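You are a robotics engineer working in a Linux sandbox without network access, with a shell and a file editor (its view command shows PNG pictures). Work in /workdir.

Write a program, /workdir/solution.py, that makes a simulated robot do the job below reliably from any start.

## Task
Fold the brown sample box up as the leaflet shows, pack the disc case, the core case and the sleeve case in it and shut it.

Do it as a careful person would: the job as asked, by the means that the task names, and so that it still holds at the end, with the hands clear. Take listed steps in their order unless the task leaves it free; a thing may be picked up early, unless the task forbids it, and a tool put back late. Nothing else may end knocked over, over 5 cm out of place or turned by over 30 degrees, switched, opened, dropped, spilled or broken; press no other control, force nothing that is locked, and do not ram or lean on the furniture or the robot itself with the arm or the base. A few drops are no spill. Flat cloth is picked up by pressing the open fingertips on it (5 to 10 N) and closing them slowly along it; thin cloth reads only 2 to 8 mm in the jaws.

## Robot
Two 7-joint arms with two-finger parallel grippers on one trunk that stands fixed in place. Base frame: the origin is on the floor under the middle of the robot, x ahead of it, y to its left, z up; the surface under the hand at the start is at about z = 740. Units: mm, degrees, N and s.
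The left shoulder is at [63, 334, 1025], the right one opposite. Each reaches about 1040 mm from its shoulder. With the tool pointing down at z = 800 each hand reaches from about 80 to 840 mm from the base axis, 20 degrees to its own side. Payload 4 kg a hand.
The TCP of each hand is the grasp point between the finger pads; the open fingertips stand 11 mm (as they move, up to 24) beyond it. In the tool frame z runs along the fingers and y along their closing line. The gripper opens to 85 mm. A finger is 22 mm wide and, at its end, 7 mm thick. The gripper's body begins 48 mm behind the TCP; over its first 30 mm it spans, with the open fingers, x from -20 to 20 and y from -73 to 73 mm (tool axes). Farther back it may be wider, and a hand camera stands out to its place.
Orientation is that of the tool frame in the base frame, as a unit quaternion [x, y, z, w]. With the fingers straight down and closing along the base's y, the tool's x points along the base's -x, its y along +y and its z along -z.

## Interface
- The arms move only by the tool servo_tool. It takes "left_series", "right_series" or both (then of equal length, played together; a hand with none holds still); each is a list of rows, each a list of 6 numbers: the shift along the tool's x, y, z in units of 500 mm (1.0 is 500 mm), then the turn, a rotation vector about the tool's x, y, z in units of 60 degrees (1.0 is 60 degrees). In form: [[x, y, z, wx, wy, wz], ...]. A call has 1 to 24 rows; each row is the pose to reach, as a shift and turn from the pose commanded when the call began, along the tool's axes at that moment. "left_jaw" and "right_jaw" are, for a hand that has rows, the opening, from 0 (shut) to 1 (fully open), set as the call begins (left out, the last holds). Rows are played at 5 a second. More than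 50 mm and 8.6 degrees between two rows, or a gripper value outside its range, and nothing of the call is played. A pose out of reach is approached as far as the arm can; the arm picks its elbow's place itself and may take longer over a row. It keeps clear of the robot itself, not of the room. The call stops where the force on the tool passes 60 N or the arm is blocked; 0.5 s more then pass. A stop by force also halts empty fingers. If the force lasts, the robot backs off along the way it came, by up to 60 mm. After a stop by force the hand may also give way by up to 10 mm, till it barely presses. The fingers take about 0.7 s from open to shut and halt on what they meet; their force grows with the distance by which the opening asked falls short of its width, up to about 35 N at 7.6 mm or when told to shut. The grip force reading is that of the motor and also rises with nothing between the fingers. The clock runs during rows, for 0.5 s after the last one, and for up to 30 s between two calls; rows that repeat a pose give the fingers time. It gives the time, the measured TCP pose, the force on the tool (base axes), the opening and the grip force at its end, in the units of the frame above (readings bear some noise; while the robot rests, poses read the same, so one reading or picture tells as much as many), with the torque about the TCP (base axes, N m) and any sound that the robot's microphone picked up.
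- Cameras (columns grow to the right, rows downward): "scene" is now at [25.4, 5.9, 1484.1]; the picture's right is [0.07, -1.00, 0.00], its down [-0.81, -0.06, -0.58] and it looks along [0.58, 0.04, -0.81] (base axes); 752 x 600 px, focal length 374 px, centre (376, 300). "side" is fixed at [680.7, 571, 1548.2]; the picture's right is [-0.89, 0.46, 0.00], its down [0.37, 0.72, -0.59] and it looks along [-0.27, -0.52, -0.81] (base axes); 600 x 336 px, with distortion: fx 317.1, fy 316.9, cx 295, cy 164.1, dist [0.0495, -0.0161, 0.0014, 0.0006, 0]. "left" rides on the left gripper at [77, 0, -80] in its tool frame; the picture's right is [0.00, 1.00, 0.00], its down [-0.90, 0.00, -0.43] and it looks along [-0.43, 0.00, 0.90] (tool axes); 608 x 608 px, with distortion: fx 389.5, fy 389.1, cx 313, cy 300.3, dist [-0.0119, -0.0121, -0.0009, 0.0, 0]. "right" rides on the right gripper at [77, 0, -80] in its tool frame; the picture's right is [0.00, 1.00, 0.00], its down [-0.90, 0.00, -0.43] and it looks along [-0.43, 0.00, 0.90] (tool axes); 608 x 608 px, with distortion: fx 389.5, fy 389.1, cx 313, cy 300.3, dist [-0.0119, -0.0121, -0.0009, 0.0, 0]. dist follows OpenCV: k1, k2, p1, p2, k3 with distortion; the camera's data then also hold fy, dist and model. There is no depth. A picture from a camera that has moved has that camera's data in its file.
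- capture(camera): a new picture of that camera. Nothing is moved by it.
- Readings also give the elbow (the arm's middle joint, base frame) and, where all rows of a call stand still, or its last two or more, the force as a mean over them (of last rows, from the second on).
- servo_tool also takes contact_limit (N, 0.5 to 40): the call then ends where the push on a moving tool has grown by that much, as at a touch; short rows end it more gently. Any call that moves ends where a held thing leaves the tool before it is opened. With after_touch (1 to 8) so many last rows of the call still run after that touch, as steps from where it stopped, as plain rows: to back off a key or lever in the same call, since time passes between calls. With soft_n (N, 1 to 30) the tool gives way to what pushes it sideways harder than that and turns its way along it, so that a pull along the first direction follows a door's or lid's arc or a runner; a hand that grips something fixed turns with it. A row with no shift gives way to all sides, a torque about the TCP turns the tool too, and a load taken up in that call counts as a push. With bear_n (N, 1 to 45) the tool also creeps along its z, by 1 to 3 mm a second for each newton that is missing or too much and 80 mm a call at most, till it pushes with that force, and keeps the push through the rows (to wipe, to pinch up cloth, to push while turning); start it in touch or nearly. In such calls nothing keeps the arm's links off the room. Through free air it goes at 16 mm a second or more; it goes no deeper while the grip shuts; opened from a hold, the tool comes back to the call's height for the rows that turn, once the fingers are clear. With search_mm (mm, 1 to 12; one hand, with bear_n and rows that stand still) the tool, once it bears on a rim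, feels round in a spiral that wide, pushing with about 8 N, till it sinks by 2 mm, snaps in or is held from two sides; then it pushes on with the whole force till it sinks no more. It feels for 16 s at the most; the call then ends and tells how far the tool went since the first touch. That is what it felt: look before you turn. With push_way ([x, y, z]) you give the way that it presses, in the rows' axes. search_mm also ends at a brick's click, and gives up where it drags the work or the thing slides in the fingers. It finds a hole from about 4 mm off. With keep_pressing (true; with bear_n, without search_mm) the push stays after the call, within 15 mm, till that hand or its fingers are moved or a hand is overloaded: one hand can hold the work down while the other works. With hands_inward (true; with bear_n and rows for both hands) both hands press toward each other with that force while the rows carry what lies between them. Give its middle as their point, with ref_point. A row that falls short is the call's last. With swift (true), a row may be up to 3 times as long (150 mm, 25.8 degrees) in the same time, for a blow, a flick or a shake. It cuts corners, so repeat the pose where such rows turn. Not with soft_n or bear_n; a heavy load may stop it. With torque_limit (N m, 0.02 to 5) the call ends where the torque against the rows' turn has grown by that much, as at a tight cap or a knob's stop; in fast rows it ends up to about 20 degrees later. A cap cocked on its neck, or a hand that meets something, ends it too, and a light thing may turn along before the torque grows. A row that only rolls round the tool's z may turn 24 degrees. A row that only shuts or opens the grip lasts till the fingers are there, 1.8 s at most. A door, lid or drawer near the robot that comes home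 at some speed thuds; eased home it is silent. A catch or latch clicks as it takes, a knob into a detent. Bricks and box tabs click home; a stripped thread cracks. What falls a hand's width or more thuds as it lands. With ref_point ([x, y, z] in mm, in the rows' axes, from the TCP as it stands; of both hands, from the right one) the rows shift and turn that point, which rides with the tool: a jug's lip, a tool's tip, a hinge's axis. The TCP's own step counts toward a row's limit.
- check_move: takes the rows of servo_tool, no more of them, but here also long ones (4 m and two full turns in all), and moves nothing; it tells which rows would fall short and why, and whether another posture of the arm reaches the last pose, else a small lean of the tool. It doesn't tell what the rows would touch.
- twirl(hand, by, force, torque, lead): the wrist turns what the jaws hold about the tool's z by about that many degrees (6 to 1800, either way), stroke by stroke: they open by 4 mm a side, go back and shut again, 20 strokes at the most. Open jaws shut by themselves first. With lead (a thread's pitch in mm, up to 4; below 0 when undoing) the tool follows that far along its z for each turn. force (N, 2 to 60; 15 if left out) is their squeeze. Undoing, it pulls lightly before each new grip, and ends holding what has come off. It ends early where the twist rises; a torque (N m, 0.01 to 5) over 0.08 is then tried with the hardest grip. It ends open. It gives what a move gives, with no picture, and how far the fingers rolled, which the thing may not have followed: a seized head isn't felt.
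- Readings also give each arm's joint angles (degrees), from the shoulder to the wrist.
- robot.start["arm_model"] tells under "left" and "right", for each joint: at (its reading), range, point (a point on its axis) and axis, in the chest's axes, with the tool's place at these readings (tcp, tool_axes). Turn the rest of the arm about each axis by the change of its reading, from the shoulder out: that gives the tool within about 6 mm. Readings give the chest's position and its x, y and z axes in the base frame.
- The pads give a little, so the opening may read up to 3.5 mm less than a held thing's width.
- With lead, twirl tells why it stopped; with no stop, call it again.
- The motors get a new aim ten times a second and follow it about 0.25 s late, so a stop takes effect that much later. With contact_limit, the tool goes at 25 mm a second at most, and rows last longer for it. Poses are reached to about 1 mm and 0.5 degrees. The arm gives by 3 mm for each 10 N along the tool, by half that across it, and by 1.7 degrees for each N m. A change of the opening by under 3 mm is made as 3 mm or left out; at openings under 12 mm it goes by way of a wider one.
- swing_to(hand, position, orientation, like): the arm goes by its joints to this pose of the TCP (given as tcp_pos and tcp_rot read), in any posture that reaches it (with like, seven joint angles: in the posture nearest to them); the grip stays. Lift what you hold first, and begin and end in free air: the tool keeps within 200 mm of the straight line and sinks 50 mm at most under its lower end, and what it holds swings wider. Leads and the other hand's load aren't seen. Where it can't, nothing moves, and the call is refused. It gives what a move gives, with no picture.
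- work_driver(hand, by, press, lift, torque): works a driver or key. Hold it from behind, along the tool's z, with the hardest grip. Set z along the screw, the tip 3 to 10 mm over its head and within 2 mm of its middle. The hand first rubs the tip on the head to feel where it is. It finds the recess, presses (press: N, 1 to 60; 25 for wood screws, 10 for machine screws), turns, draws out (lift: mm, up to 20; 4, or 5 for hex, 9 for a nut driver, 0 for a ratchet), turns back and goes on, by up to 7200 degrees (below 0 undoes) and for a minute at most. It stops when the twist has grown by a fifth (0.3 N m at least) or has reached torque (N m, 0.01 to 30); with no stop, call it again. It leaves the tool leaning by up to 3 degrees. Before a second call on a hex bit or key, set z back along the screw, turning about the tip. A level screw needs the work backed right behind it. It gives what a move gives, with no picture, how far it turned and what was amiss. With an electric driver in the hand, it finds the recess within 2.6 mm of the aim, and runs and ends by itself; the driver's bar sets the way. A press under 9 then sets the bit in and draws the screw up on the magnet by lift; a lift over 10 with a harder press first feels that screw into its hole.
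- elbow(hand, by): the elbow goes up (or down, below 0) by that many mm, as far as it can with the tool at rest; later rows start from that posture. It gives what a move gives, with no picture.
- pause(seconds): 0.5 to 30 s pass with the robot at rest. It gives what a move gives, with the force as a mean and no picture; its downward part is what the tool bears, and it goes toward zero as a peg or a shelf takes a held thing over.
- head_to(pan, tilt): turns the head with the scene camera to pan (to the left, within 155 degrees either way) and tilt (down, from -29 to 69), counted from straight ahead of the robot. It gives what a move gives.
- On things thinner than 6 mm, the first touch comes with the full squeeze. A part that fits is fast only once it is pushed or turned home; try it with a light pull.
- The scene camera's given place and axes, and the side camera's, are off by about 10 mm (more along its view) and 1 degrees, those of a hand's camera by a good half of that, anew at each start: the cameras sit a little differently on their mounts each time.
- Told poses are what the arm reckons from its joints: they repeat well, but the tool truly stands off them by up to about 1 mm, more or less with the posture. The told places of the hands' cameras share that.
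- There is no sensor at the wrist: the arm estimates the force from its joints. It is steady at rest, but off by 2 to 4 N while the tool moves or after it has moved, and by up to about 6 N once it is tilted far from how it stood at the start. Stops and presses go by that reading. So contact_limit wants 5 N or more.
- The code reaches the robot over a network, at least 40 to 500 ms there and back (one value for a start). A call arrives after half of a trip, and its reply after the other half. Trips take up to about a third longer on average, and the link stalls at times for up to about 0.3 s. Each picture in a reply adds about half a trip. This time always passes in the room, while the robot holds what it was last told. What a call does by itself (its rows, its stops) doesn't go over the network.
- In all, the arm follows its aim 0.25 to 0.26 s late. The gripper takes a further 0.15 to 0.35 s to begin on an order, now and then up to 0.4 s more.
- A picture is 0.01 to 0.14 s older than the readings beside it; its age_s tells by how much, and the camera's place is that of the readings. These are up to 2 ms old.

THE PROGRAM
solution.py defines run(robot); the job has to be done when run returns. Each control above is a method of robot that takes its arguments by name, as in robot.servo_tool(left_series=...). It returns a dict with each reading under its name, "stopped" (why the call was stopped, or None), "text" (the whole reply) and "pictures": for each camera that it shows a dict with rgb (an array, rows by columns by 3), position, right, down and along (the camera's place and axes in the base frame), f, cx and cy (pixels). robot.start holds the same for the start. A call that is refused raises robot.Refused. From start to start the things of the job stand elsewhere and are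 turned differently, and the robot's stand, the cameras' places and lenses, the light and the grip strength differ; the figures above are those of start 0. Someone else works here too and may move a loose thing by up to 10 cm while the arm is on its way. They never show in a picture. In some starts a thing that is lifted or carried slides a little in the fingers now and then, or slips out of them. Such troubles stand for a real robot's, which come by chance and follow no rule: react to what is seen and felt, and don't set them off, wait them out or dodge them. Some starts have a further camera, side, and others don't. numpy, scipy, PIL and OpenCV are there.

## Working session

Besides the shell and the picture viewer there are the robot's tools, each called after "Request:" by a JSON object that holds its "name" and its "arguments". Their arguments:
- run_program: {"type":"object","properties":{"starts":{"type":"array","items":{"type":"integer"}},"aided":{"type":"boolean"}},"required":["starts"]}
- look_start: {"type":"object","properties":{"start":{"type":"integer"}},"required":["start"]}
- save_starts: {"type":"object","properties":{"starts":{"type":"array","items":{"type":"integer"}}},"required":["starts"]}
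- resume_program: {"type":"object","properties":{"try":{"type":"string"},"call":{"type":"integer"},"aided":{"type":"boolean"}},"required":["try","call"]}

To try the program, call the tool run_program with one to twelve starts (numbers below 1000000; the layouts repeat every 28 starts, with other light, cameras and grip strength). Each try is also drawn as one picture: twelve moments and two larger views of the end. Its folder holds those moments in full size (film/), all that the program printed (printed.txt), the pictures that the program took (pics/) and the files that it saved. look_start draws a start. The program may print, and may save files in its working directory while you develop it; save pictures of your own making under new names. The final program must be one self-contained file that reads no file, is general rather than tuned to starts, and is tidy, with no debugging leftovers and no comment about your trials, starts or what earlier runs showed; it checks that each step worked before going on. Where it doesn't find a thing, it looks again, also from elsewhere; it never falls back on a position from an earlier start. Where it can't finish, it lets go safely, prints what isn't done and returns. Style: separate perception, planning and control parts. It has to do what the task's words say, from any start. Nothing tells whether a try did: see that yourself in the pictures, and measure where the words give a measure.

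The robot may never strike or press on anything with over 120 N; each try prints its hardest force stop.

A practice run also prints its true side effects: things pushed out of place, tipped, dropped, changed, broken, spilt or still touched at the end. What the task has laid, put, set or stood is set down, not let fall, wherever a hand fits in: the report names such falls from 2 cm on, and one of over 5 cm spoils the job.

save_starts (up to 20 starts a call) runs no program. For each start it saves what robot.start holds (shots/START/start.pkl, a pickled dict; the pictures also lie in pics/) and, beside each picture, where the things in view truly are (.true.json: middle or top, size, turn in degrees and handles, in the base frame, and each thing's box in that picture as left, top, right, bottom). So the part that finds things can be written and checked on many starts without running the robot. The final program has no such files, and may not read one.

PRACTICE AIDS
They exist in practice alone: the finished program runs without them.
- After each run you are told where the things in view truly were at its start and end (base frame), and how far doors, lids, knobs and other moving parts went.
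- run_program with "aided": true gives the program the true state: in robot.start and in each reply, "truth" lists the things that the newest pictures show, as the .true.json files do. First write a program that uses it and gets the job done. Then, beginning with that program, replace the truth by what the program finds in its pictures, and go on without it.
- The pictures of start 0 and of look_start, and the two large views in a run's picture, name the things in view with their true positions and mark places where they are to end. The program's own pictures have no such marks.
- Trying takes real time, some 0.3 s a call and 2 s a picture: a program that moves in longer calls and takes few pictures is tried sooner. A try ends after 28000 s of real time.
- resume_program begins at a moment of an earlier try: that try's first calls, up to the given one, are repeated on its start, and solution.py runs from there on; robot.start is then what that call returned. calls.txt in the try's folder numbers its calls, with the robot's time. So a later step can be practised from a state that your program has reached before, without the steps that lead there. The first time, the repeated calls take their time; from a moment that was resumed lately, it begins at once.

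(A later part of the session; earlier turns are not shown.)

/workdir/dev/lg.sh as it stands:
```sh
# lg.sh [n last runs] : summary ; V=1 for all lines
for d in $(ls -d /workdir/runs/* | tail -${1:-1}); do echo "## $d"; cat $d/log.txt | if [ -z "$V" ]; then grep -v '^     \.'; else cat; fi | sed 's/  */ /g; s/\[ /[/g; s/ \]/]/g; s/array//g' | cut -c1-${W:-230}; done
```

```bash
cd /workdir; V=1 dev/lg.sh
```

```text
## /workdir/runs/035_start21
 ! 1 ['travel', 'survey', 'run'] left joints allow a turn about the tool's z of: [200.0, -160.0] | right joints allow a turn about the tool's z of: [210.0, -140.0]
 . 1 5.6 travel/survey l tip [375.7 502.4 1046.7] e [0.3 0. 0.4] F [0 -1 -1] o 0.0 q [-3 7 30 95 -4 79 -21]
 . 1 5.6 travel/survey r tip [375.3 -460.8 1046.1] e [-0.8 -0.3 -0.2] F [-1 0 0] o 0.0 q [-26 5 -3 97 0 78 37]
 ! 2 ['travel', 'survey', 'run'] left joints allow a turn about the tool's z of: [160.0, -190.0] | right joints allow a turn about the tool's z of: [190.0, -160.0]
 . 2 7.7 travel/survey l tip [339.8 539.6 1046.5] e [-0.2 -0.3 0.2] F [2 0 -1] o 0.0 q [-10 6 30 97 -3 79 16]
 . 2 7.7 travel/survey r tip [339.1 -540.7 1045.8] e [-0.9 -0.8 -0.5] F [0 0 -1] o 0.0 q [-32 6 6 96 -1 78 13]
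 ! 5 ['travel', 'survey', 'run'] left joints allow a turn about the tool's z of: [90.0, -280.0] | right joints allow a turn about the tool's z of: [270.0, -180.0]
 . 5 14.4 travel/survey l tip [432.8 111.1 962.5] e [-2.1 -0.8 -1.5] F [-1 3 -1] o 0.0 q [10 16 1 107 -33 57 90]
 . 5 14.4 travel/survey r tip [434.8 -104.9 962.4] e [-0.2 1.1 -1.6] F [0 -1 0] o 0.0 q [-11 18 -27 106 -24 52 79]
 ! 8 ['travel', 'survey', 'run'] left joints allow a turn about the tool's z of: [350.0, -130.0] | right joints allow a turn about the tool's z of: [130.0, -350.0]
 . 8 21.1 travel/survey l tip [435.7 123.1 961.9] e [0.8 0.2 0.6] F [0 1 -1] o 0.0 q [52 21 33 95 -12 68 -97]
 . 8 21.1 travel/survey r tip [435.6 -117.2 961.6] e [0.6 -0.1 0.3] F [0 0 0] o 0.0 q [37 20 10 94 -4 67 -106]
 ! 11 ['travel', 'survey', 'run'] left joints allow a turn about the tool's z of: [200.0, -220.0] | right joints allow a turn about the tool's z of: [220.0, -260.0]
 . 11 25.8 travel/survey l tip [459.7 193.2 971.7] e [-0.3 0.3 0.4] F [0 0 -1] o 0.0 q [32 18 17 95 -6 68 -13]
 . 11 25.8 travel/survey r tip [460.1 -187.5 971.3] e [0.1 -0.4 0.] F [0 0 0] o 0.0 q [17 19 -4 94 1 68 -20]
goal [430. 55. 738.3] 180.0 {'left': ([-2.3, 0.8, -5.2, 0.2, -0.5, 0.6]), 'right': ([-1.6, -1.7, 12.7, 0.3, -0.7, 0.]), 'scene': ([3.3, 6.8, -2.6, -0. , 0. , 0.1])}
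SURVEY n=13 t=26 box [444.1 46.8 738.3] 172.7 err [-0.9 -0.2] -0.3 ag0.73 d[331 331] c[459 282] s[420 -301]
 > 13 find_grip core
 ! 14 ['travel', 'find_grip', 'park'] left joints allow a turn about the tool's z of: [200.0, -280.0] | right joints allow a turn about the tool's z of: [190.0, -160.0]
 . 14 33.6 travel/find_grip l tip [14.7 -235.5 116.8] e [-0.6 -0. -1.] F [0 0 0] o 60.4 q [13 24 9 110 -5 46 45]
 . 14 33.6 travel/find_grip r tip [30.4 594.7 308.5] e [1.6 -0.5 0.5] F [0 0 0] o 0.0 q [-19 5 20 97 -2 78 14]
 > 15 carry core left w44 cost 0.00 [476. 304.]
 ! 16 ['travel', 'carry', 'park'] left joints allow a turn about the tool's z of: [200.0, -280.0]
 . 16 36.0 travel/carry l tip [16.5 -236.2 33.5] e [0.8 0.4 0.7] F [1 -1 -1] o 60.4 q [11 34 7 114 -7 32 47]
 ! 17 ['carry', 'park', '<lambda>'] left joints allow a turn about the tool's z of: [200.0, -280.0]
 . 17 38.2 carry/park l tip [15.6 -236.6 2.5] e [-0.1 0. -0.3] F [0 0 1] o 60.4 q [10 38 6 115 -8 27 47]
 ! 18 ['grip', 'carry', 'park'] left joints allow a turn about the tool's z of: [200.0, -280.0]
 . 18 40.7 grip/carry l tip [15.6 -236.8 2.7] e [-0.1 -0.2 -0.1] F [0 -1 1] o 44.1 q [10 38 6 115 -8 27 47]
 ! 19 ['travel', 'set_down', 'carry'] left joints allow a turn about the tool's z of: [190.0, -280.0]
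 . 19 42.4 travel/set_down l tip [1.1 -259.3 20.6] e [0.2 -0.1 -0.1] F [0 -1 -1] o 44.1 q [7 37 6 112 -7 32 49]
 held [-0. 1.2 -2.6] [-1.5 -0. 0.]
 ! 21 ['set_down', 'carry', 'park'] left joints allow a turn about the tool's z of: [190.0, -280.0]
 . 21 44.2 set_down/carry l tip [-0.4 -259.1 23.8] e [-0.5 -0.5 0.5] F [0 0 -2] o 44.1 q [9 37 7 110 -6 34 48]
 ! 22 ['set_down', 'carry', 'park'] left joints allow a turn about the tool's z of: [190.0, -280.0] | stopped in row 1 (left hand): the force on the tool changed by as much as was asked; the commanded pose now lies on the row's li
 . 22 46.2 set_down/carry l tip [0.2 -258.4 3.8] e [0. 0.3 1.5] F [0 -1 0] o 44.1 q [9 40 8 111 -8 31 49]
 ! 23 ['grip', 'set_down', 'carry'] left joints allow a turn about the tool's z of: [190.0, -280.0]
 . 23 48.3 grip/set_down l tip [-0. -258.4 3.7] e [-0.2 -0. -0.1] F [1 -1 0] o 48.8 q [9 40 8 111 -8 31 49]
 ! 24 ['set_down', 'carry', 'park'] left joints allow a turn about the tool's z of: [190.0, -280.0]
 . 24 49.9 set_down/carry l tip [-0.5 -259.2 33.6] e [-0.7 -0.9 -0.2] F [0 0 -1] o 48.8 q [10 36 8 110 -7 36 48]
 ! 25 ['travel', 'look', 'until'] left joints allow a turn about the tool's z of: [200.0, -220.0] | right joints allow a turn about the tool's z of: [220.0, -260.0]
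 . 25 53.1 travel/look l tip [8.3 -142.9 231.3] e [-0.9 -0.4 -0.] F [0 0 -1] o 0.0 q [34 18 20 96 -6 67 -13]
 . 25 53.1 travel/look r tip [-39.6 234.7 231.3] e [-0.6 -0. -0.] F [1 0 -1] o 0.0 q [16 18 -4 95 2 67 -21]
LOOK n=27 t=53 box [443.6 46.3 738.3] 172.8 err [-1.4 -0.7] -0.2 ag0.72 d[331 331] c[476 301] s[420 -301]
 > 27 fold_panel
 plan right ('right side', 0) cost 0.15 hold cam -135 lean 28 way -135 cost 0.00+0.03
 ! 28 ['travel', 'approach', 'fold_panel'] left joints allow a turn about the tool's z of: [270.0, -150.0] | right joints allow a turn about the tool's z of: [330.0, -120.0]
 . 28 60.9 travel/approach r tip [159.7 -1.4 20.8] e [0.2 -1.2 0.8] F [0 0 0] o 0.0 q [36 47 -39 103 41 44 77]
 . 28 60.9 travel/approach l tip [-50.7 -5.9 24.1] e [0.9 0.8 -0.3] F [-1 -3 -1] o 0.0 q [27 57 16 74 -37 73 -35]
 ! 29 ['travel', 'approach', 'fold_panel'] left joints allow a turn about the tool's z of: [270.0, -150.0] | right joints allow a turn about the tool's z of: [330.0, -120.0]
 . 29 62.0 travel/approach r tip [159.3 -1.3 21.1] e [-0.2 -1.2 1.1] F [0 0 0] o 0.0 q [36 47 -39 103 41 44 77]
 . 29 62.0 travel/approach l tip [-50.9 -5.8 24.5] e [0.8 0.8 0.1] F [-1 -3 -1] o 0.0 q [27 57 16 74 -37 73 -35]
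 ! 30 ['press', 'fold_panel', 'action'] left joints allow a turn about the tool's z of: [270.0, -120.0]
 . 30 64.5 press/fold_panel l tip [-45.4 -1.2 8.8] e [-14.3 1.1 27.6] F [-9 -4 44] o 0.0 q [28 57 17 77 -39 70 -33]
 ! 31 ['_lift_edge', 'fold_panel', 'action'] right joints allow a turn about the tool's z of: [330.0, -120.0]
 . 31 66.4 _lift_edge/fold_panel r tip [158.6 0.7 1.6] e [0.2 -0.9 5.4] F [1 1 11] o 0.0 q [37 49 -37 103 43 42 76]
 ! 32 ['_lift_edge', 'fold_panel', 'action'] right joints allow a turn about the tool's z of: [340.0, -120.0]
 . 32 68.3 _lift_edge/fold_panel r tip [151.7 0.8 1.4] e [12. -1.6 2.1] F [16 -1 7] o 0.0 q [36 50 -37 102 42 43 77]
 ! 33 ['_lift_edge', 'fold_panel', 'action'] right joints allow a turn about the tool's z of: [340.0, -110.0]
 . 33 70.9 _lift_edge/fold_panel r tip [128.6 5. 27.3] e [0.8 0.2 -0.] F [0 -1 0] o 0.0 q [32 48 -39 100 40 48 81]
 MISHAP 33 fold_panel the edge slipped off the finger
 ! 34 ['let_go', 'until', 'fold'] left joints allow a turn about the tool's z of: [270.0, -150.0]
 . 34 73.2 let_go/until l tip [-50.3 -6.5 37.4] e [-0.2 -0.4 0.2] F [1 -2 -2] o 0.0 q [27 55 17 76 -38 73 -34]
 ! 35 ['let_go', 'until', 'fold'] right joints allow a turn about the tool's z of: [330.0, -110.0]
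 . 35 74.9 let_go/until r tip [128.2 4.8 57.5] e [-0.1 0.2 0.4] F [1 0 -1] o 0.0 q [31 45 -42 99 38 51 83]
 ! 36 ['travel', 'look', 'until'] left joints allow a turn about the tool's z of: [200.0, -220.0] | right joints allow a turn about the tool's z of: [220.0, -260.0]
 . 36 80.6 travel/look l tip [8.3 -142.7 230.6] e [-0.8 -0.4 -0.7] F [1 0 -2] o 0.0 q [34 18 20 96 -7 68 -12]
 . 36 80.6 travel/look r tip [-39.9 234.7 232.] e [-1.1 0.2 0.7] F [0 0 0] o 0.0 q [16 18 -4 95 1 67 -20]
 ! 37 ['travel', 'look', 'until'] left joints allow a turn about the tool's z of: [200.0, -220.0] | right joints allow a turn about the tool's z of: [220.0, -260.0]
 . 37 81.7 travel/look l tip [8.3 -142.6 230.3] e [-0.8 -0.3 -1.] F [1 0 -2] o 0.0 q [34 18 20 96 -7 68 -12]
 . 37 81.7 travel/look r tip [-39.5 234.3 231.5] e [-0.7 -0.3 0.2] F [1 0 0] o 0.0 q [16 18 -4 95 1 67 -20]
LOOK n=39 t=82 box [443.6 46.1 738.3] 172.7 err [-1.4 -0.9] -0.3 ag0.76 LS=-7 d[331 331] c[476 301] s[420 -301]
 > 39 fold_panel
 plan right ('right side', 0) cost 0.15 hold cam -135 lean 28 way -135 cost 0.00+0.03
 ! 40 ['travel', 'approach', 'fold_panel'] left joints allow a turn about the tool's z of: [270.0, -150.0] | right joints allow a turn about the tool's z of: [330.0, -120.0]
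 . 40 89.5 travel/approach r tip [159.9 0.5 19.8] e [0.4 0.4 -0.2] F [0 -1 -1] o 0.0 q [36 48 -39 103 41 45 77]
 . 40 89.5 travel/approach l tip [-52.7 -7.5 24.9] e [-1. -0.8 0.5] F [0 -2 -1] o 0.0 q [27 57 16 74 -37 73 -35]
 ! 41 ['travel', 'approach', 'fold_panel'] left joints allow a turn about the tool's z of: [270.0, -150.0] | right joints allow a turn about the tool's z of: [330.0, -120.0]
 . 41 90.6 travel/approach r tip [160.1 0.2 19.8] e [0.6 0.1 -0.2] F [0 -1 -1] o 0.0 q [36 48 -39 103 41 45 77]
 . 41 90.6 travel/approach l tip [-52.7 -7.4 25.1] e [-1. -0.6 0.7] F [0 -1 -1] o 0.0 q [27 56 16 74 -37 73 -35]
 ! 42 ['press', 'fold_panel', 'action'] left joints allow a turn about the tool's z of: [270.0, -120.0]
 . 42 93.3 press/fold_panel l tip [-45.7 -0.4 8.7] e [-14.6 1.7 27.5] F [-10 -3 42] o 0.0 q [28 57 17 77 -39 70 -33]
 ! 43 ['_lift_edge', 'fold_panel', 'action'] right joints allow a turn about the tool's z of: [340.0, -120.0]
 . 43 95.2 _lift_edge/fold_panel r tip [159.2 0.4 1.7] e [0.8 -1.2 5.4] F [1 0 11] o 0.0 q [37 49 -37 103 43 42 76]
 ! 44 ['_lift_edge', 'fold_panel', 'action'] right joints allow a turn about the tool's z of: [340.0, -120.0]
 . 44 97.2 _lift_edge/fold_panel r tip [151.8 0.8 1.5] e [12.1 -1.7 2.1] F [15 0 6] o 0.0 q [36 50 -38 102 42 44 77]
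 ! 45 ['_lift_edge', 'fold_panel', 'action'] right joints allow a turn about the tool's z of: [340.0, -110.0]
 . 45 99.7 _lift_edge/fold_panel r tip [127.6 4.9 27.7] e [-0.2 0.2 0.3] F [-2 1 -1] o 0.0 q [32 48 -39 100 40 48 81]
 MISHAP 45 fold_panel the edge slipped off the finger
 ! 46 ['let_go', 'until', 'fold'] left joints allow a turn about the tool's z of: [270.0, -150.0]
 . 46 102.0 let_go/until l tip [-50.6 -6. 37.5] e [-0.3 -0.6 0.5] F [0 -1 -3] o 0.0 q [27 55 17 76 -38 73 -35]
 ! 47 ['let_go', 'until', 'fold'] right joints allow a turn about the tool's z of: [350.0, -110.0]
 . 47 103.7 let_go/until r tip [127.9 4.4 57.5] e [0.1 -0.1 0.3] F [0 0 -1] o 0.0 q [31 45 -42 99 38 51 83]
 ! 48 ['travel', 'look', 'until'] left joints allow a turn about the tool's z of: [200.0, -220.0] | right joints allow a turn about the tool's z of: [220.0, -260.0]
 . 48 109.4 travel/look l tip [9. -143. 231.6] e [-0.1 -0.8 0.3] F [1 0 -2] o 0.0 q [36 18 22 96 -8 67 -12]
 . 48 109.4 travel/look r tip [-40.1 234.7 231.6] e [-1.2 0.1 0.3] F [0 1 0] o 0.0 q [16 18 -4 95 1 67 -21]
 ! 49 ['travel', 'look', 'until'] left joints allow a turn about the tool's z of: [200.0, -220.0] | right joints allow a turn about the tool's z of: [220.0, -260.0]
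 . 49 110.6 travel/look l tip [9.1 -142.7 231.3] e [0. -0.5 -0.] F [1 0 -2] o 0.0 q [36 18 22 96 -8 67 -12]
 . 49 110.6 travel/look r tip [-39.8 234.2 231.1] e [-0.9 -0.3 -0.2] F [0 0 0] o 0.0 q [16 18 -4 95 2 67 -21]
LOOK n=51 t=111 box [443.6 46.3 738.3] 172.8 err [-1.4 0.3] -0.2 ag0.79 LS=-8 d[331 331] c[477 301] s[420 -301]
 > 51 fold_panel
 plan right ('right side', 0) cost 0.15 hold cam -135 lean 28 way -135 cost 0.00+0.03
 ! 52 ['travel', 'approach', 'fold_panel'] left joints allow a turn about the tool's z of: [270.0, -150.0] | right joints allow a turn about the tool's z of: [330.0, -120.0]
 . 52 118.4 travel/approach r tip [161.1 0.2 20.9] e [1.5 0.1 0.9] F [0 0 -1] o 0.0 q [36 48 -39 103 41 45 77]
 . 52 118.4 travel/approach l tip [-50.3 -7.4 23.7] e [1.3 -0.7 -0.7] F [1 -1 0] o 0.0 q [27 57 17 75 -38 74 -34]
 ! 53 ['travel', 'approach', 'fold_panel'] left joints allow a turn about the tool's z of: [270.0, -150.0] | right joints allow a turn about the tool's z of: [330.0, -120.0]
 . 53 119.5 travel/approach r tip [160.7 0.4 21.1] e [1.2 0.4 1.1] F [0 0 -1] o 0.0 q [36 47 -39 103 41 45 77]
 . 53 119.5 travel/approach l tip [-50.6 -7.3 23.4] e [1. -0.6 -1.] F [2 -1 0] o 0.0 q [27 57 17 75 -38 74 -34]
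 ! 54 ['press', 'fold_panel', 'action'] left joints allow a turn about the tool's z of: [270.0, -110.0]
 . 54 122.2 press/fold_panel l tip [-46. -1.2 8.7] e [-14.9 1.1 27.4] F [-9 -5 42] o 0.0 q [28 57 17 77 -39 70 -34]
 ! 55 ['_lift_edge', 'fold_panel', 'action'] right joints allow a turn about the tool's z of: [340.0, -120.0]
 . 55 124.1 _lift_edge/fold_panel r tip [159. 0.2 1.5] e [0.5 -1.3 5.2] F [2 -1 10] o 0.0 q [36 49 -37 104 43 42 76]
 ! 56 ['_lift_edge', 'fold_panel', 'action'] right joints allow a turn about the tool's z of: [340.0, -120.0]
 . 56 126.0 _lift_edge/fold_panel r tip [151.8 0.3 1.4] e [12.2 -2. 2.2] F [16 0 7] o 0.0 q [36 50 -37 102 42 43 77]
 ! 57 ['_lift_edge', 'fold_panel', 'action'] right joints allow a turn about the tool's z of: [340.0, -110.0]
 . 57 128.6 _lift_edge/fold_panel r tip [128.3 4.5 27.3] e [0.7 -0.2 0.1] F [1 0 -1] o 0.0 q [33 48 -39 101 41 47 81]
 MISHAP 57 fold_panel the edge slipped off the finger
 ! 58 ['let_go', 'until', 'fold'] left joints allow a turn about the tool's z of: [270.0, -140.0]
 . 58 130.9 let_go/until l tip [-50.7 -6.2 37.] e [0.1 -0. 0.1] F [2 0 -2] o 0.0 q [28 55 17 75 -37 73 -35]
 ! 59 ['let_go', 'until', 'fold'] right joints allow a turn about the tool's z of: [330.0, -110.0]
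 . 59 132.9 let_go/until r tip [128.3 4.4 56.6] e [-0. 0.1 -0.2] F [0 1 0] o 0.0 q [31 45 -41 100 38 51 82]
 ! 60 ['travel', 'look', 'until'] left joints allow a turn about the tool's z of: [200.0, -220.0] | right joints allow a turn about the tool's z of: [220.0, -260.0]
 . 60 138.6 travel/look l tip [9.2 -141.4 231.9] e [0.2 0.9 0.6] F [0 -1 -1] o 0.0 q [36 18 22 96 -7 68 -12]
 . 60 138.6 travel/look r tip [-39.6 234.6 231.2] e [-0.7 0.2 -0.1] F [0 -1 -1] o 0.0 q [16 18 -4 96 1 67 -20]
 ! 61 ['travel', 'look', 'until'] left joints allow a turn about the tool's z of: [200.0, -220.0] | right joints allow a turn about the tool's z of: [220.0, -260.0]
 . 61 139.7 travel/look l tip [9. -141.9 231.7] e [-0.1 0.4 0.4] F [-1 -1 -1] o 0.0 q [36 18 22 96 -7 68 -12]
 . 61 139.7 travel/look r tip [-39.3 234.3 230.5] e [-0.4 -0.2 -0.8] F [0 -1 0] o 0.0 q [16 18 -4 96 1 67 -20]
LOOK n=63 t=140 box [443.5 46. 738.3] 172.8 err [-1.5 0.] -0.2 ag0.76 LS=-8 d[331 331] c[476 301] s[420 -301]
 > 63 fold_panel
 plan right ('right side', 0) cost 0.15 hold cam -135 lean 28 way -135 cost 0.00+0.03
 ! 64 ['travel', 'approach', 'fold_panel'] left joints allow a turn about the tool's z of: [270.0, -150.0] | right joints allow a turn about the tool's z of: [330.0, -120.0]
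 . 64 147.5 travel/approach r tip [158.9 -0.5 19.7] e [-0.7 -0.6 -0.3] F [0 -1 1] o 0.0 q [36 48 -39 102 41 45 77]
 . 64 147.5 travel/approach l tip [-53. -7.5 24.1] e [-1.3 -0.7 -0.3] F [1 -1 0] o 0.0 q [28 57 18 74 -39 74 -34]
 ! 65 ['travel', 'approach', 'fold_panel'] left joints allow a turn about the tool's z of: [270.0, -150.0] | right joints allow a turn about the tool's z of: [330.0, -120.0]
 . 65 148.6 travel/approach r tip [158.5 -0.2 19.9] e [-1. -0.3 -0.1] F [0 -1 1] o 0.0 q [36 48 -39 103 41 45 77]
 . 65 148.6 travel/approach l tip [-51.7 -7.3 24.3] e [0. -0.6 -0.1] F [0 -1 -1] o 0.0 q [28 57 18 74 -39 74 -34]
 ! 66 ['press', 'fold_panel', 'action'] left joints allow a turn about the tool's z of: [270.0, -110.0]
 . 66 151.5 press/fold_panel l tip [-46.8 -1.4 8.5] e [-15.7 0.7 27.3] F [-9 -5 41] o 0.0 q [29 57 18 77 -40 70 -33]
 ! 67 ['_lift_edge', 'fold_panel', 'action'] right joints allow a turn about the tool's z of: [340.0, -120.0]
 . 67 153.4 _lift_edge/fold_panel r tip [158.6 0. 1.7] e [0.2 -1.5 5.4] F [1 0 10] o 0.0 q [37 49 -37 103 43 42 76]
 ! 68 ['_lift_edge', 'fold_panel', 'action'] right joints allow a turn about the tool's z of: [340.0, -120.0]
 . 68 155.4 _lift_edge/fold_panel r tip [151.8 -0.1 1.6] e [12.1 -2.4 2.2] F [18 -1 5] o 0.0 q [36 50 -37 103 42 43 77]
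 ! 69 ['_lift_edge', 'fold_panel', 'action'] right joints allow a turn about the tool's z of: [340.0, -110.0]
 . 69 157.9 _lift_edge/fold_panel r tip [127.4 5. 27.2] e [-0.2 0.3 -0.2] F [0 1 0] o 0.0 q [33 48 -39 101 41 47 80]
 MISHAP 69 fold_panel the edge slipped off the finger
 ! 70 ['let_go', 'until', 'fold'] left joints allow a turn about the tool's z of: [270.0, -140.0]
 . 70 160.2 let_go/until l tip [-52.5 -6.7 37.7] e [-1.1 -0.3 0.8] F [1 -1 -1] o 0.0 q [28 55 18 75 -38 74 -35]
 ! 71 ['let_go', 'until', 'fold'] right joints allow a turn about the tool's z of: [330.0, -110.0]
 . 71 162.2 let_go/until r tip [127.1 4.6 56.9] e [-0.2 -0.2 -0.1] F [2 0 0] o 0.0 q [31 45 -41 99 38 51 83]
 ! 72 ['travel', 'look', 'until'] left joints allow a turn about the tool's z of: [200.0, -220.0] | right joints allow a turn about the tool's z of: [220.0, -260.0]
 . 72 168.0 travel/look l tip [8.8 -142.4 231.5] e [-0.3 -0. 0.2] F [1 0 -2] o 0.0 q [37 18 23 96 -8 68 -12]
 . 72 168.0 travel/look r tip [-39.4 234.7 231.3] e [-0.6 0.1 -0.] F [1 1 -1] o 0.0 q [16 18 -4 95 1 67 -21]
 ! 73 ['travel', 'look', 'until'] left joints allow a turn about the tool's z of: [200.0, -220.0] | right joints allow a turn about the tool's z of: [220.0, -260.0]
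 . 73 169.1 travel/look l tip [8.8 -142.3 231.3] e [-0.3 0.1 -0.] F [1 0 -2] o 0.0 q [37 18 23 96 -8 68 -12]
 . 73 169.1 travel/look r tip [-39.2 234.6 231.1] e [-0.4 -0. -0.2] F [1 1 -1] o 0.0 q [16 18 -4 95 2 67 -21]
LOOK n=75 t=169 box [443.4 46.1 738.3] 172.8 err [-1.6 0.1] -0.2 ag0.76 LS=-7 d[331 331] c[476 301] s[420 -301]
 > 75 fold_panel
 plan right ('right side', 0) cost 0.15 hold cam -135 lean 28 way -135 cost 0.00+0.03
 ! 76 ['travel', 'approach', 'fold_panel'] left joints allow a turn about the tool's z of: [270.0, -150.0] | right joints allow a turn about the tool's z of: [330.0, -120.0]
 . 76 176.8 travel/approach r tip [160.9 -0.3 19.9] e [1.3 -0.4 -0.1] F [0 0 0] o 0.0 q [36 48 -39 103 41 45 77]
 . 76 176.8 travel/approach l tip [-52.4 -7. 25.3] e [-0.7 -0.3 0.9] F [1 -2 -1] o 0.0 q [28 57 18 74 -38 74 -34]
 ! 77 ['travel', 'approach', 'fold_panel'] left joints allow a turn about the tool's z of: [270.0, -150.0] | right joints allow a turn about the tool's z of: [330.0, -120.0]
 . 77 177.9 travel/approach r tip [160.6 0.3 20.2] e [1. 0.3 0.2] F [0 0 0] o 0.0 q [36 48 -39 103 41 45 77]
 . 77 177.9 travel/approach l tip [-52.4 -7.2 24.1] e [-0.7 -0.5 -0.3] F [1 -2 -1] o 0.0 q [28 57 18 74 -38 74 -34]
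 ! 78 ['press', 'fold_panel', 'action'] left joints allow a turn about the tool's z of: [270.0, -110.0]
 . 78 180.6 press/fold_panel l tip [-45.6 -0.4 8.8] e [-14.6 1.7 27.6] F [-10 -5 43] o 0.0 q [28 57 17 77 -39 70 -33]
 ! 79 ['_lift_edge', 'fold_panel', 'action'] right joints allow a turn about the tool's z of: [330.0, -120.0]
 . 79 182.5 _lift_edge/fold_panel r tip [158. 0.9 1.6] e [-0.3 -0.7 5.3] F [1 0 11] o 0.0 q [37 49 -37 104 43 42 75]
 ! 80 ['_lift_edge', 'fold_panel', 'action'] right joints allow a turn about the tool's z of: [340.0, -120.0]
 . 80 184.4 _lift_edge/fold_panel r tip [151.8 0.6 1.5] e [12.2 -1.7 2.2] F [18 1 6] o 0.0 q [36 49 -37 103 43 42 77]
 ! 81 ['_lift_edge', 'fold_panel', 'action'] right joints allow a turn about the tool's z of: [340.0, -110.0]
 . 81 186.9 _lift_edge/fold_panel r tip [127.6 5.1 27.1] e [-0. 0.3 -0.2] F [0 1 0] o 0.0 q [33 47 -39 101 41 47 80]
 MISHAP 81 fold_panel the edge slipped off the finger
 ! 82 ['let_go', 'until', 'fold'] left joints allow a turn about the tool's z of: [270.0, -140.0]
 . 82 189.3 let_go/until l tip [-50.1 -5.5 37.8] e [0.2 -0.2 0.7] F [1 -1 -2] o 0.0 q [28 55 19 76 -39 74 -34]
 ! 83 ['let_go', 'until', 'fold'] right joints allow a turn about the tool's z of: [330.0, -110.0]
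 . 83 191.2 let_go/until r tip [127.4 5.2 56.6] e [-0.1 0.2 -0.2] F [1 1 0] o 0.0 q [31 45 -41 100 38 51 82]
 ! 84 ['travel', 'look', 'until'] left joints allow a turn about the tool's z of: [200.0, -220.0] | right joints allow a turn about the tool's z of: [220.0, -260.0]
 . 84 196.9 travel/look l tip [9. -141.9 232.] e [0.2 0.4 0.7] F [0 0 -3] o 0.0 q [36 18 22 96 -7 67 -12]
 . 84 196.9 travel/look r tip [-37.5 236.4 232.] e [1.2 1.9 0.7] F [0 0 1] o 0.0 q [16 17 -4 96 1 67 -21]
 ! 85 ['travel', 'look', 'until'] left joints allow a turn about the tool's z of: [200.0, -220.0] | right joints allow a turn about the tool's z of: [220.0, -260.0]
 . 85 198.0 travel/look l tip [8.8 -142. 231.6] e [0. 0.3 0.3] F [0 0 -3] o 0.0 q [36 18 22 96 -7 67 -13]
 . 85 198.0 travel/look r tip [-37.3 236. 231.7] e [1.4 1.4 0.4] F [0 0 1] o 0.0 q [16 17 -4 96 1 67 -21]
LOOK n=87 t=198 box [443.1 46.2 738.3] 172.8 err [-1.9 0.2] -0.2 ag0.75 LS=-7 d[331 331] c[476 301] s[420 -301]
 ! 88 ['let_go', 'run', 'run'] left joints allow a turn about the tool's z of: [200.0, -220.0]
 . 88 201.2 let_go/run l tip [9.5 -142.1 262.1] e [1. -0. 0.5] F [0 0 -3] o 0.0 q [36 16 22 92 -6 72 -14]
 ! 89 ['let_go', 'run', 'run'] right joints allow a turn about the tool's z of: [220.0, -260.0]
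 . 89 202.8 let_go/run r tip [-38.1 235.2 262.1] e [-0.6 -0.8 0.3] F [1 1 -1] o 0.0 q [16 16 -4 92 1 72 -21]
 ! 90 ['travel', 'run', 'run'] left joints allow a turn about the tool's z of: [160.0, -250.0] | right joints allow a turn about the tool's z of: [190.0, -160.0]
 . 90 205.8 travel/run l tip [163.8 -477. 309.8] e [-0.1 0.3 1.8] F [-1 -1 0] o 0.0 q [6 6 49 97 -4 78 18]
 . 90 205.8 travel/run r tip [29.1 594. 308.] e [0.1 -0.5 0.] F [0 0 -1] o 0.0 q [-19 5 20 97 -2 78 14]
END n=90 t=206 real 103
```

```bash
cd /workdir; ls; ls src dev; ls runs | tail -5; wc -l src/*; cat dev/build.py; cat dev/tail.py; cat dev/lg.sh
```

```text
dev
pics
runs
shots
solution.py
src
start0
dev:
build.py
c1.py
e1.py
e2.py
e3.py
e4.py
e5.py
e6.py
e7.py
f1.py
f2.py
f3.py
fitk.py
g1.py
g2.py
g3.py
g4.py
g5.py
g6.py
g7.py
last.sh
lg.sh
lib0.py
lib1.py
lib2.py
m1.py
m2.py
mont.py
ortho.py
t1.py
t2.py
tail.py

src:
p0_head.py
p1_things.py
p1b_robot.py
p2_perception.py
p3_planning.py
p4_control.py
p5_job.py
031_start21
032_start21
033_start21
034_start21
035_start21
   94 src/p0_head.py
  102 src/p1_things.py
   99 src/p1b_robot.py
  325 src/p2_perception.py
  329 src/p3_planning.py
  134 src/p4_control.py
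  544 src/p5_job.py
 1627 total
"usage: build.py final | build.py [first last] [state.pkl] ; EXTRA=file appended"
import sys,os,glob,re,zlib,base64
src=''.join(open(f).read() for f in sorted(glob.glob('/workdir/src/p*.py')))
a=sys.argv[1:]
if a[:1]!=['final']:
    first,last=(int(a[0]),int(a[1])) if len(a)>1 else (0,99)
    res='None'; n=0
    if len(a)>2:
        res='__import__("zlib").decompress(__import__("base64").b64decode(%r))'%base64.b64encode(zlib.compress(open(a[2],'rb').read())); n=int(re.findall(r'state(\d+)',a[2])[0])
    src+=f'\nFIRST,LAST,RESUME_N,SAVE={first},{last},{n},{os.environ.get("SAVE",1)}\nRESUME={res}\n'+open('/workdir/dev/tail.py').read()
    if os.environ.get('EXTRA'): src+=open(os.environ['EXTRA']).read()
open('/workdir/solution.py','w').write(src); compile(src,'s','exec'); print(src.count('\n'),'lines')


# ---------------- dev harness ----------------
import pickle as _pk, time as _time, traceback as _tb
np.set_printoptions(precision=1, suppress=True, linewidth=200)
_LOG = open("log.txt", "w")
_AB = {'right side':'RS','left side':'LS','right front ear':'RF','left front ear':'LF','right back ear':'RB','left back ear':'LB','front wall':'FW','wall top':'TOP','inner wall':'IN','back wall':'BW','lid':'LID','flap':'FL','right wing':'RW','left wing':'LW'}
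_S = {"truth": {}, "n": 0, "job": None}
def log(*a): print(*a, file=_LOG, flush=True)
def _nm(n): return n.replace('brown sample box', '').strip().replace('lid ', '') or 'box'
class _Robot:
    def __init__(s, r): s._r = r; s.start = r.start; s.Refused = r.Refused
    def __getattr__(s, name):
        f = getattr(s._r, name)
        def call(**k):
            import sys
            fr = sys._getframe(1); st = []
            while fr and len(st) < 6:
                if fr.f_code.co_name not in ('_play', 'move', 'go', 'call', 'w', 'view', '<listcomp>', '_take'): st.append(fr.f_code.co_name)
                fr = fr.f_back
            r = f(**k); _S["n"] += 1
            if name == 'capture':
                for t in r.get('truth', []): _S["truth"][_nm(t['name'])] = t
            elif 'left_tcp_pos' in r:
                extra = [l[:150] for l in r['text'].split('\n') if l and not l.startswith(('time', 'left_', 'right_', 'chest', 'head', 'truth'))]
                if extra: log('   !', _S["n"], st[:3], ' | '.join(extra))
                _S["last"] = (name, st[:3], [h for h in HANDS if h + '_series' in k])
            return r
        return call
_old_play = Hands._play
def _play(self, rows, jaws, guard):
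    n = len(next(iter(rows.values())))
    g = min(cKDTree(apply(rows.get('left', [self.aim['left']] * n)[i], hand_shape(round(self.jaw['left'])))).query(apply(rows.get('right', [self.aim['right']] * n)[i], hand_shape(round(self.jaw['right']))))[0].min() for i in {*range(0, n, 2), n - 1})
    try: return _old_play(self, rows, jaws, guard)
    finally:
        j = _S["job"]; B = inv(j.box.frame) if j.box else np.eye(4)
        if g < 18: log('   ! gap %.0f' % g, _S["n"], _S["last"][1])
        for h in rows:
            M = self.pose(h)
            log('     .', _S["n"], self.reply['time'], '/'.join(_S["last"][1][:2]), h[0], 'tip', apply(B @ M, TIP * Z), 'e', B[:3, :3] @ (M - rows[h][-1])[:3, 3], 'F', (B[:3, :3] @ self.force(h)).round().astype(int), 'o', self.opening(h), 'q', np.round(self.angles(h)).astype(int))
Hands._play = _play
def _state(job, tag):
    T = _S["truth"]; b = job.box; s = '%s n=%d t=%.0f box %s %.1f' % (tag, _S["n"], job.hands.reply['time'], b.frame[:3, 3], yaw_of(b.frame))
    if 'box' in T: s += ' err %s %.1f' % (b.frame[:2, 3] - T['box']['centre'][:2], wrap(yaw_of(b.frame) - T['box']['yaw'])) + (' tilt %s' % T['box']['tilt'] if T['box']['tilt'] else '')
    s += ' ag%.2f' % agreement(job.views, b)
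    for k, a in _AB.items():
        t = T.get(k, {}).get('now')
        if abs(b.angles[k]) > 2 or abs(t or 0) > 2: s += ' %s=%.0f' % (a, b.angles[k]) + ('/%.0f' % t if t is not None else '')
    for n, c in job.cases.items():
        t = T.get(n + ' case'); s += ' %s%s' % (n[0], c.middle()[:2].round().astype(int)) + ('' if c.lies_flat() else 'UP')
        if t and norm(c.middle()[:2] - t['centre'][:2]) > 3: s += 'E%.0f' % norm(c.middle()[:2] - t['centre'][:2])
    log(s)
    _pk.dump(dict(box=job.box.__dict__, cases={k: tuple(v) for k, v in job.cases.items()}, table=job.table.__dict__, goal=job.goal, mounts=job.eyes.mounts, clicks=job.hands.clicks, step=_S.get("step")), open('state%d.pkl' % _S["n"], 'wb')) if SAVE else None
def _wrap(cls, name, after=None, before=None):
    old = getattr(cls, name)
    def w(self, *a, **k):
        if before: before(self, *a, **k)
        try: r = old(self, *a, **k)
        except Mishap as m:
            if not getattr(m, 'seen', 0): log('   MISHAP', _S["n"], name, m); m.seen = 1
            raise
        if after: after(self, r, *a, **k)
        return r
    setattr(cls, name, w)
_wrap(Job, 'look', lambda j, r, *a: _state(j, 'LOOK'), lambda j, *a: _S["truth"].clear())
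_wrap(Job, 'survey', lambda j, r: (log('goal', j.goal[:3, 3], yaw_of(j.goal), {k: np.r_[m[:3, 3], turn_vector(m[:3, :3])] for k, m in j.eyes.mounts.items()}), _state(j, 'SURVEY')))
for _n in ('fold_panel', 'slide', 'fold_ears', 'close_front', 'raise_back', 'close_lid'): _wrap(Folder, _n, None, lambda f, *a, _n=_n: log('  >', _S["n"], _n))
for _n in ('carry', 'find_grip', 'search_case'): _wrap(Job, _n, None, lambda f, *a, _n=_n: log('  >', _S["n"], _n, a[0], *(['%s w%.0f cost %.2f' % (a[1].hand, a[1].width, a[1].cost), a[2][:2, 3]] if _n == 'carry' else [])))
def _plan(p, r, box, options):
    s, h = r; hd, tl = heading_and_tilt((inv(box.frame) @ h)[:3, :3])
    log('    plan', s.hand, s.detail, 'cost %.2f hold cam %.0f lean %.0f way %.0f cost %.2f+%.2f' % (p.cost(s), hd, norm(tl), azimuth_of(tl) - 90, p.cost(Stroke(other(s.hand), [h])), p.beside(s, [h])[0]))
_wrap(Planner, 'with_hold', _plan)
_wrap(Planner, 'slide', lambda p, s, *a: log('    plan', s.hand, 'cost %.2f' % p.cost(s), len(s.poses)))
_old_held = held_case
def held_case(view, name, case, across):
    c = _old_held(view, name, case, across); D = inv(case.frame) @ c.frame
    log('    held', apply(inv(case.frame), c.middle()) - case.size[2] / 2 * Z, turn_vector(D[:3, :3])); return c
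_old_init, _old_steps, _old_run = Job.__init__, Job.steps, run
def _init(self, robot):
    _old_init(self, robot); _S["job"] = self
    if RESUME:
        d = _pk.loads(RESUME); self.box = Box(**d['box']); self.cases = {k: Case(*v) for k, v in d['cases'].items()}
        self.table = Table.__new__(Table); self.table.__dict__ = d['table']; self.goal = d['goal']; self.eyes.mounts = d['mounts']
        self.planner = Planner(self.hands.arms, self.table); self.folder = Folder(self.hands, self.planner); self.hands.clicks = d['clicks']; _S["n"] = RESUME_N
Job.__init__ = _init
Job.steps = lambda self: _old_steps(self)[FIRST:LAST]
def run(robot):
    t0 = _time.time()
    try: _old_run(_Robot(robot))
    except Exception: log(_tb.format_exc()); print(_tb.format_exc()[-600:])
    log('END n=%d t=%.0f real %.0f' % (_S["n"], _S["job"].hands.reply['time'], _time.time() - t0))
# lg.sh [n last runs] : summary ; V=1 for all lines
for d in $(ls -d /workdir/runs/* | tail -${1:-1}); do echo "## $d"; cat $d/log.txt | if [ -z "$V" ]; then grep -v '^     \.'; else cat; fi | sed 's/  */ /g; s/\[ /[/g; s/ \]/]/g; s/array//g' | cut -c1-${W:-230}; done
```

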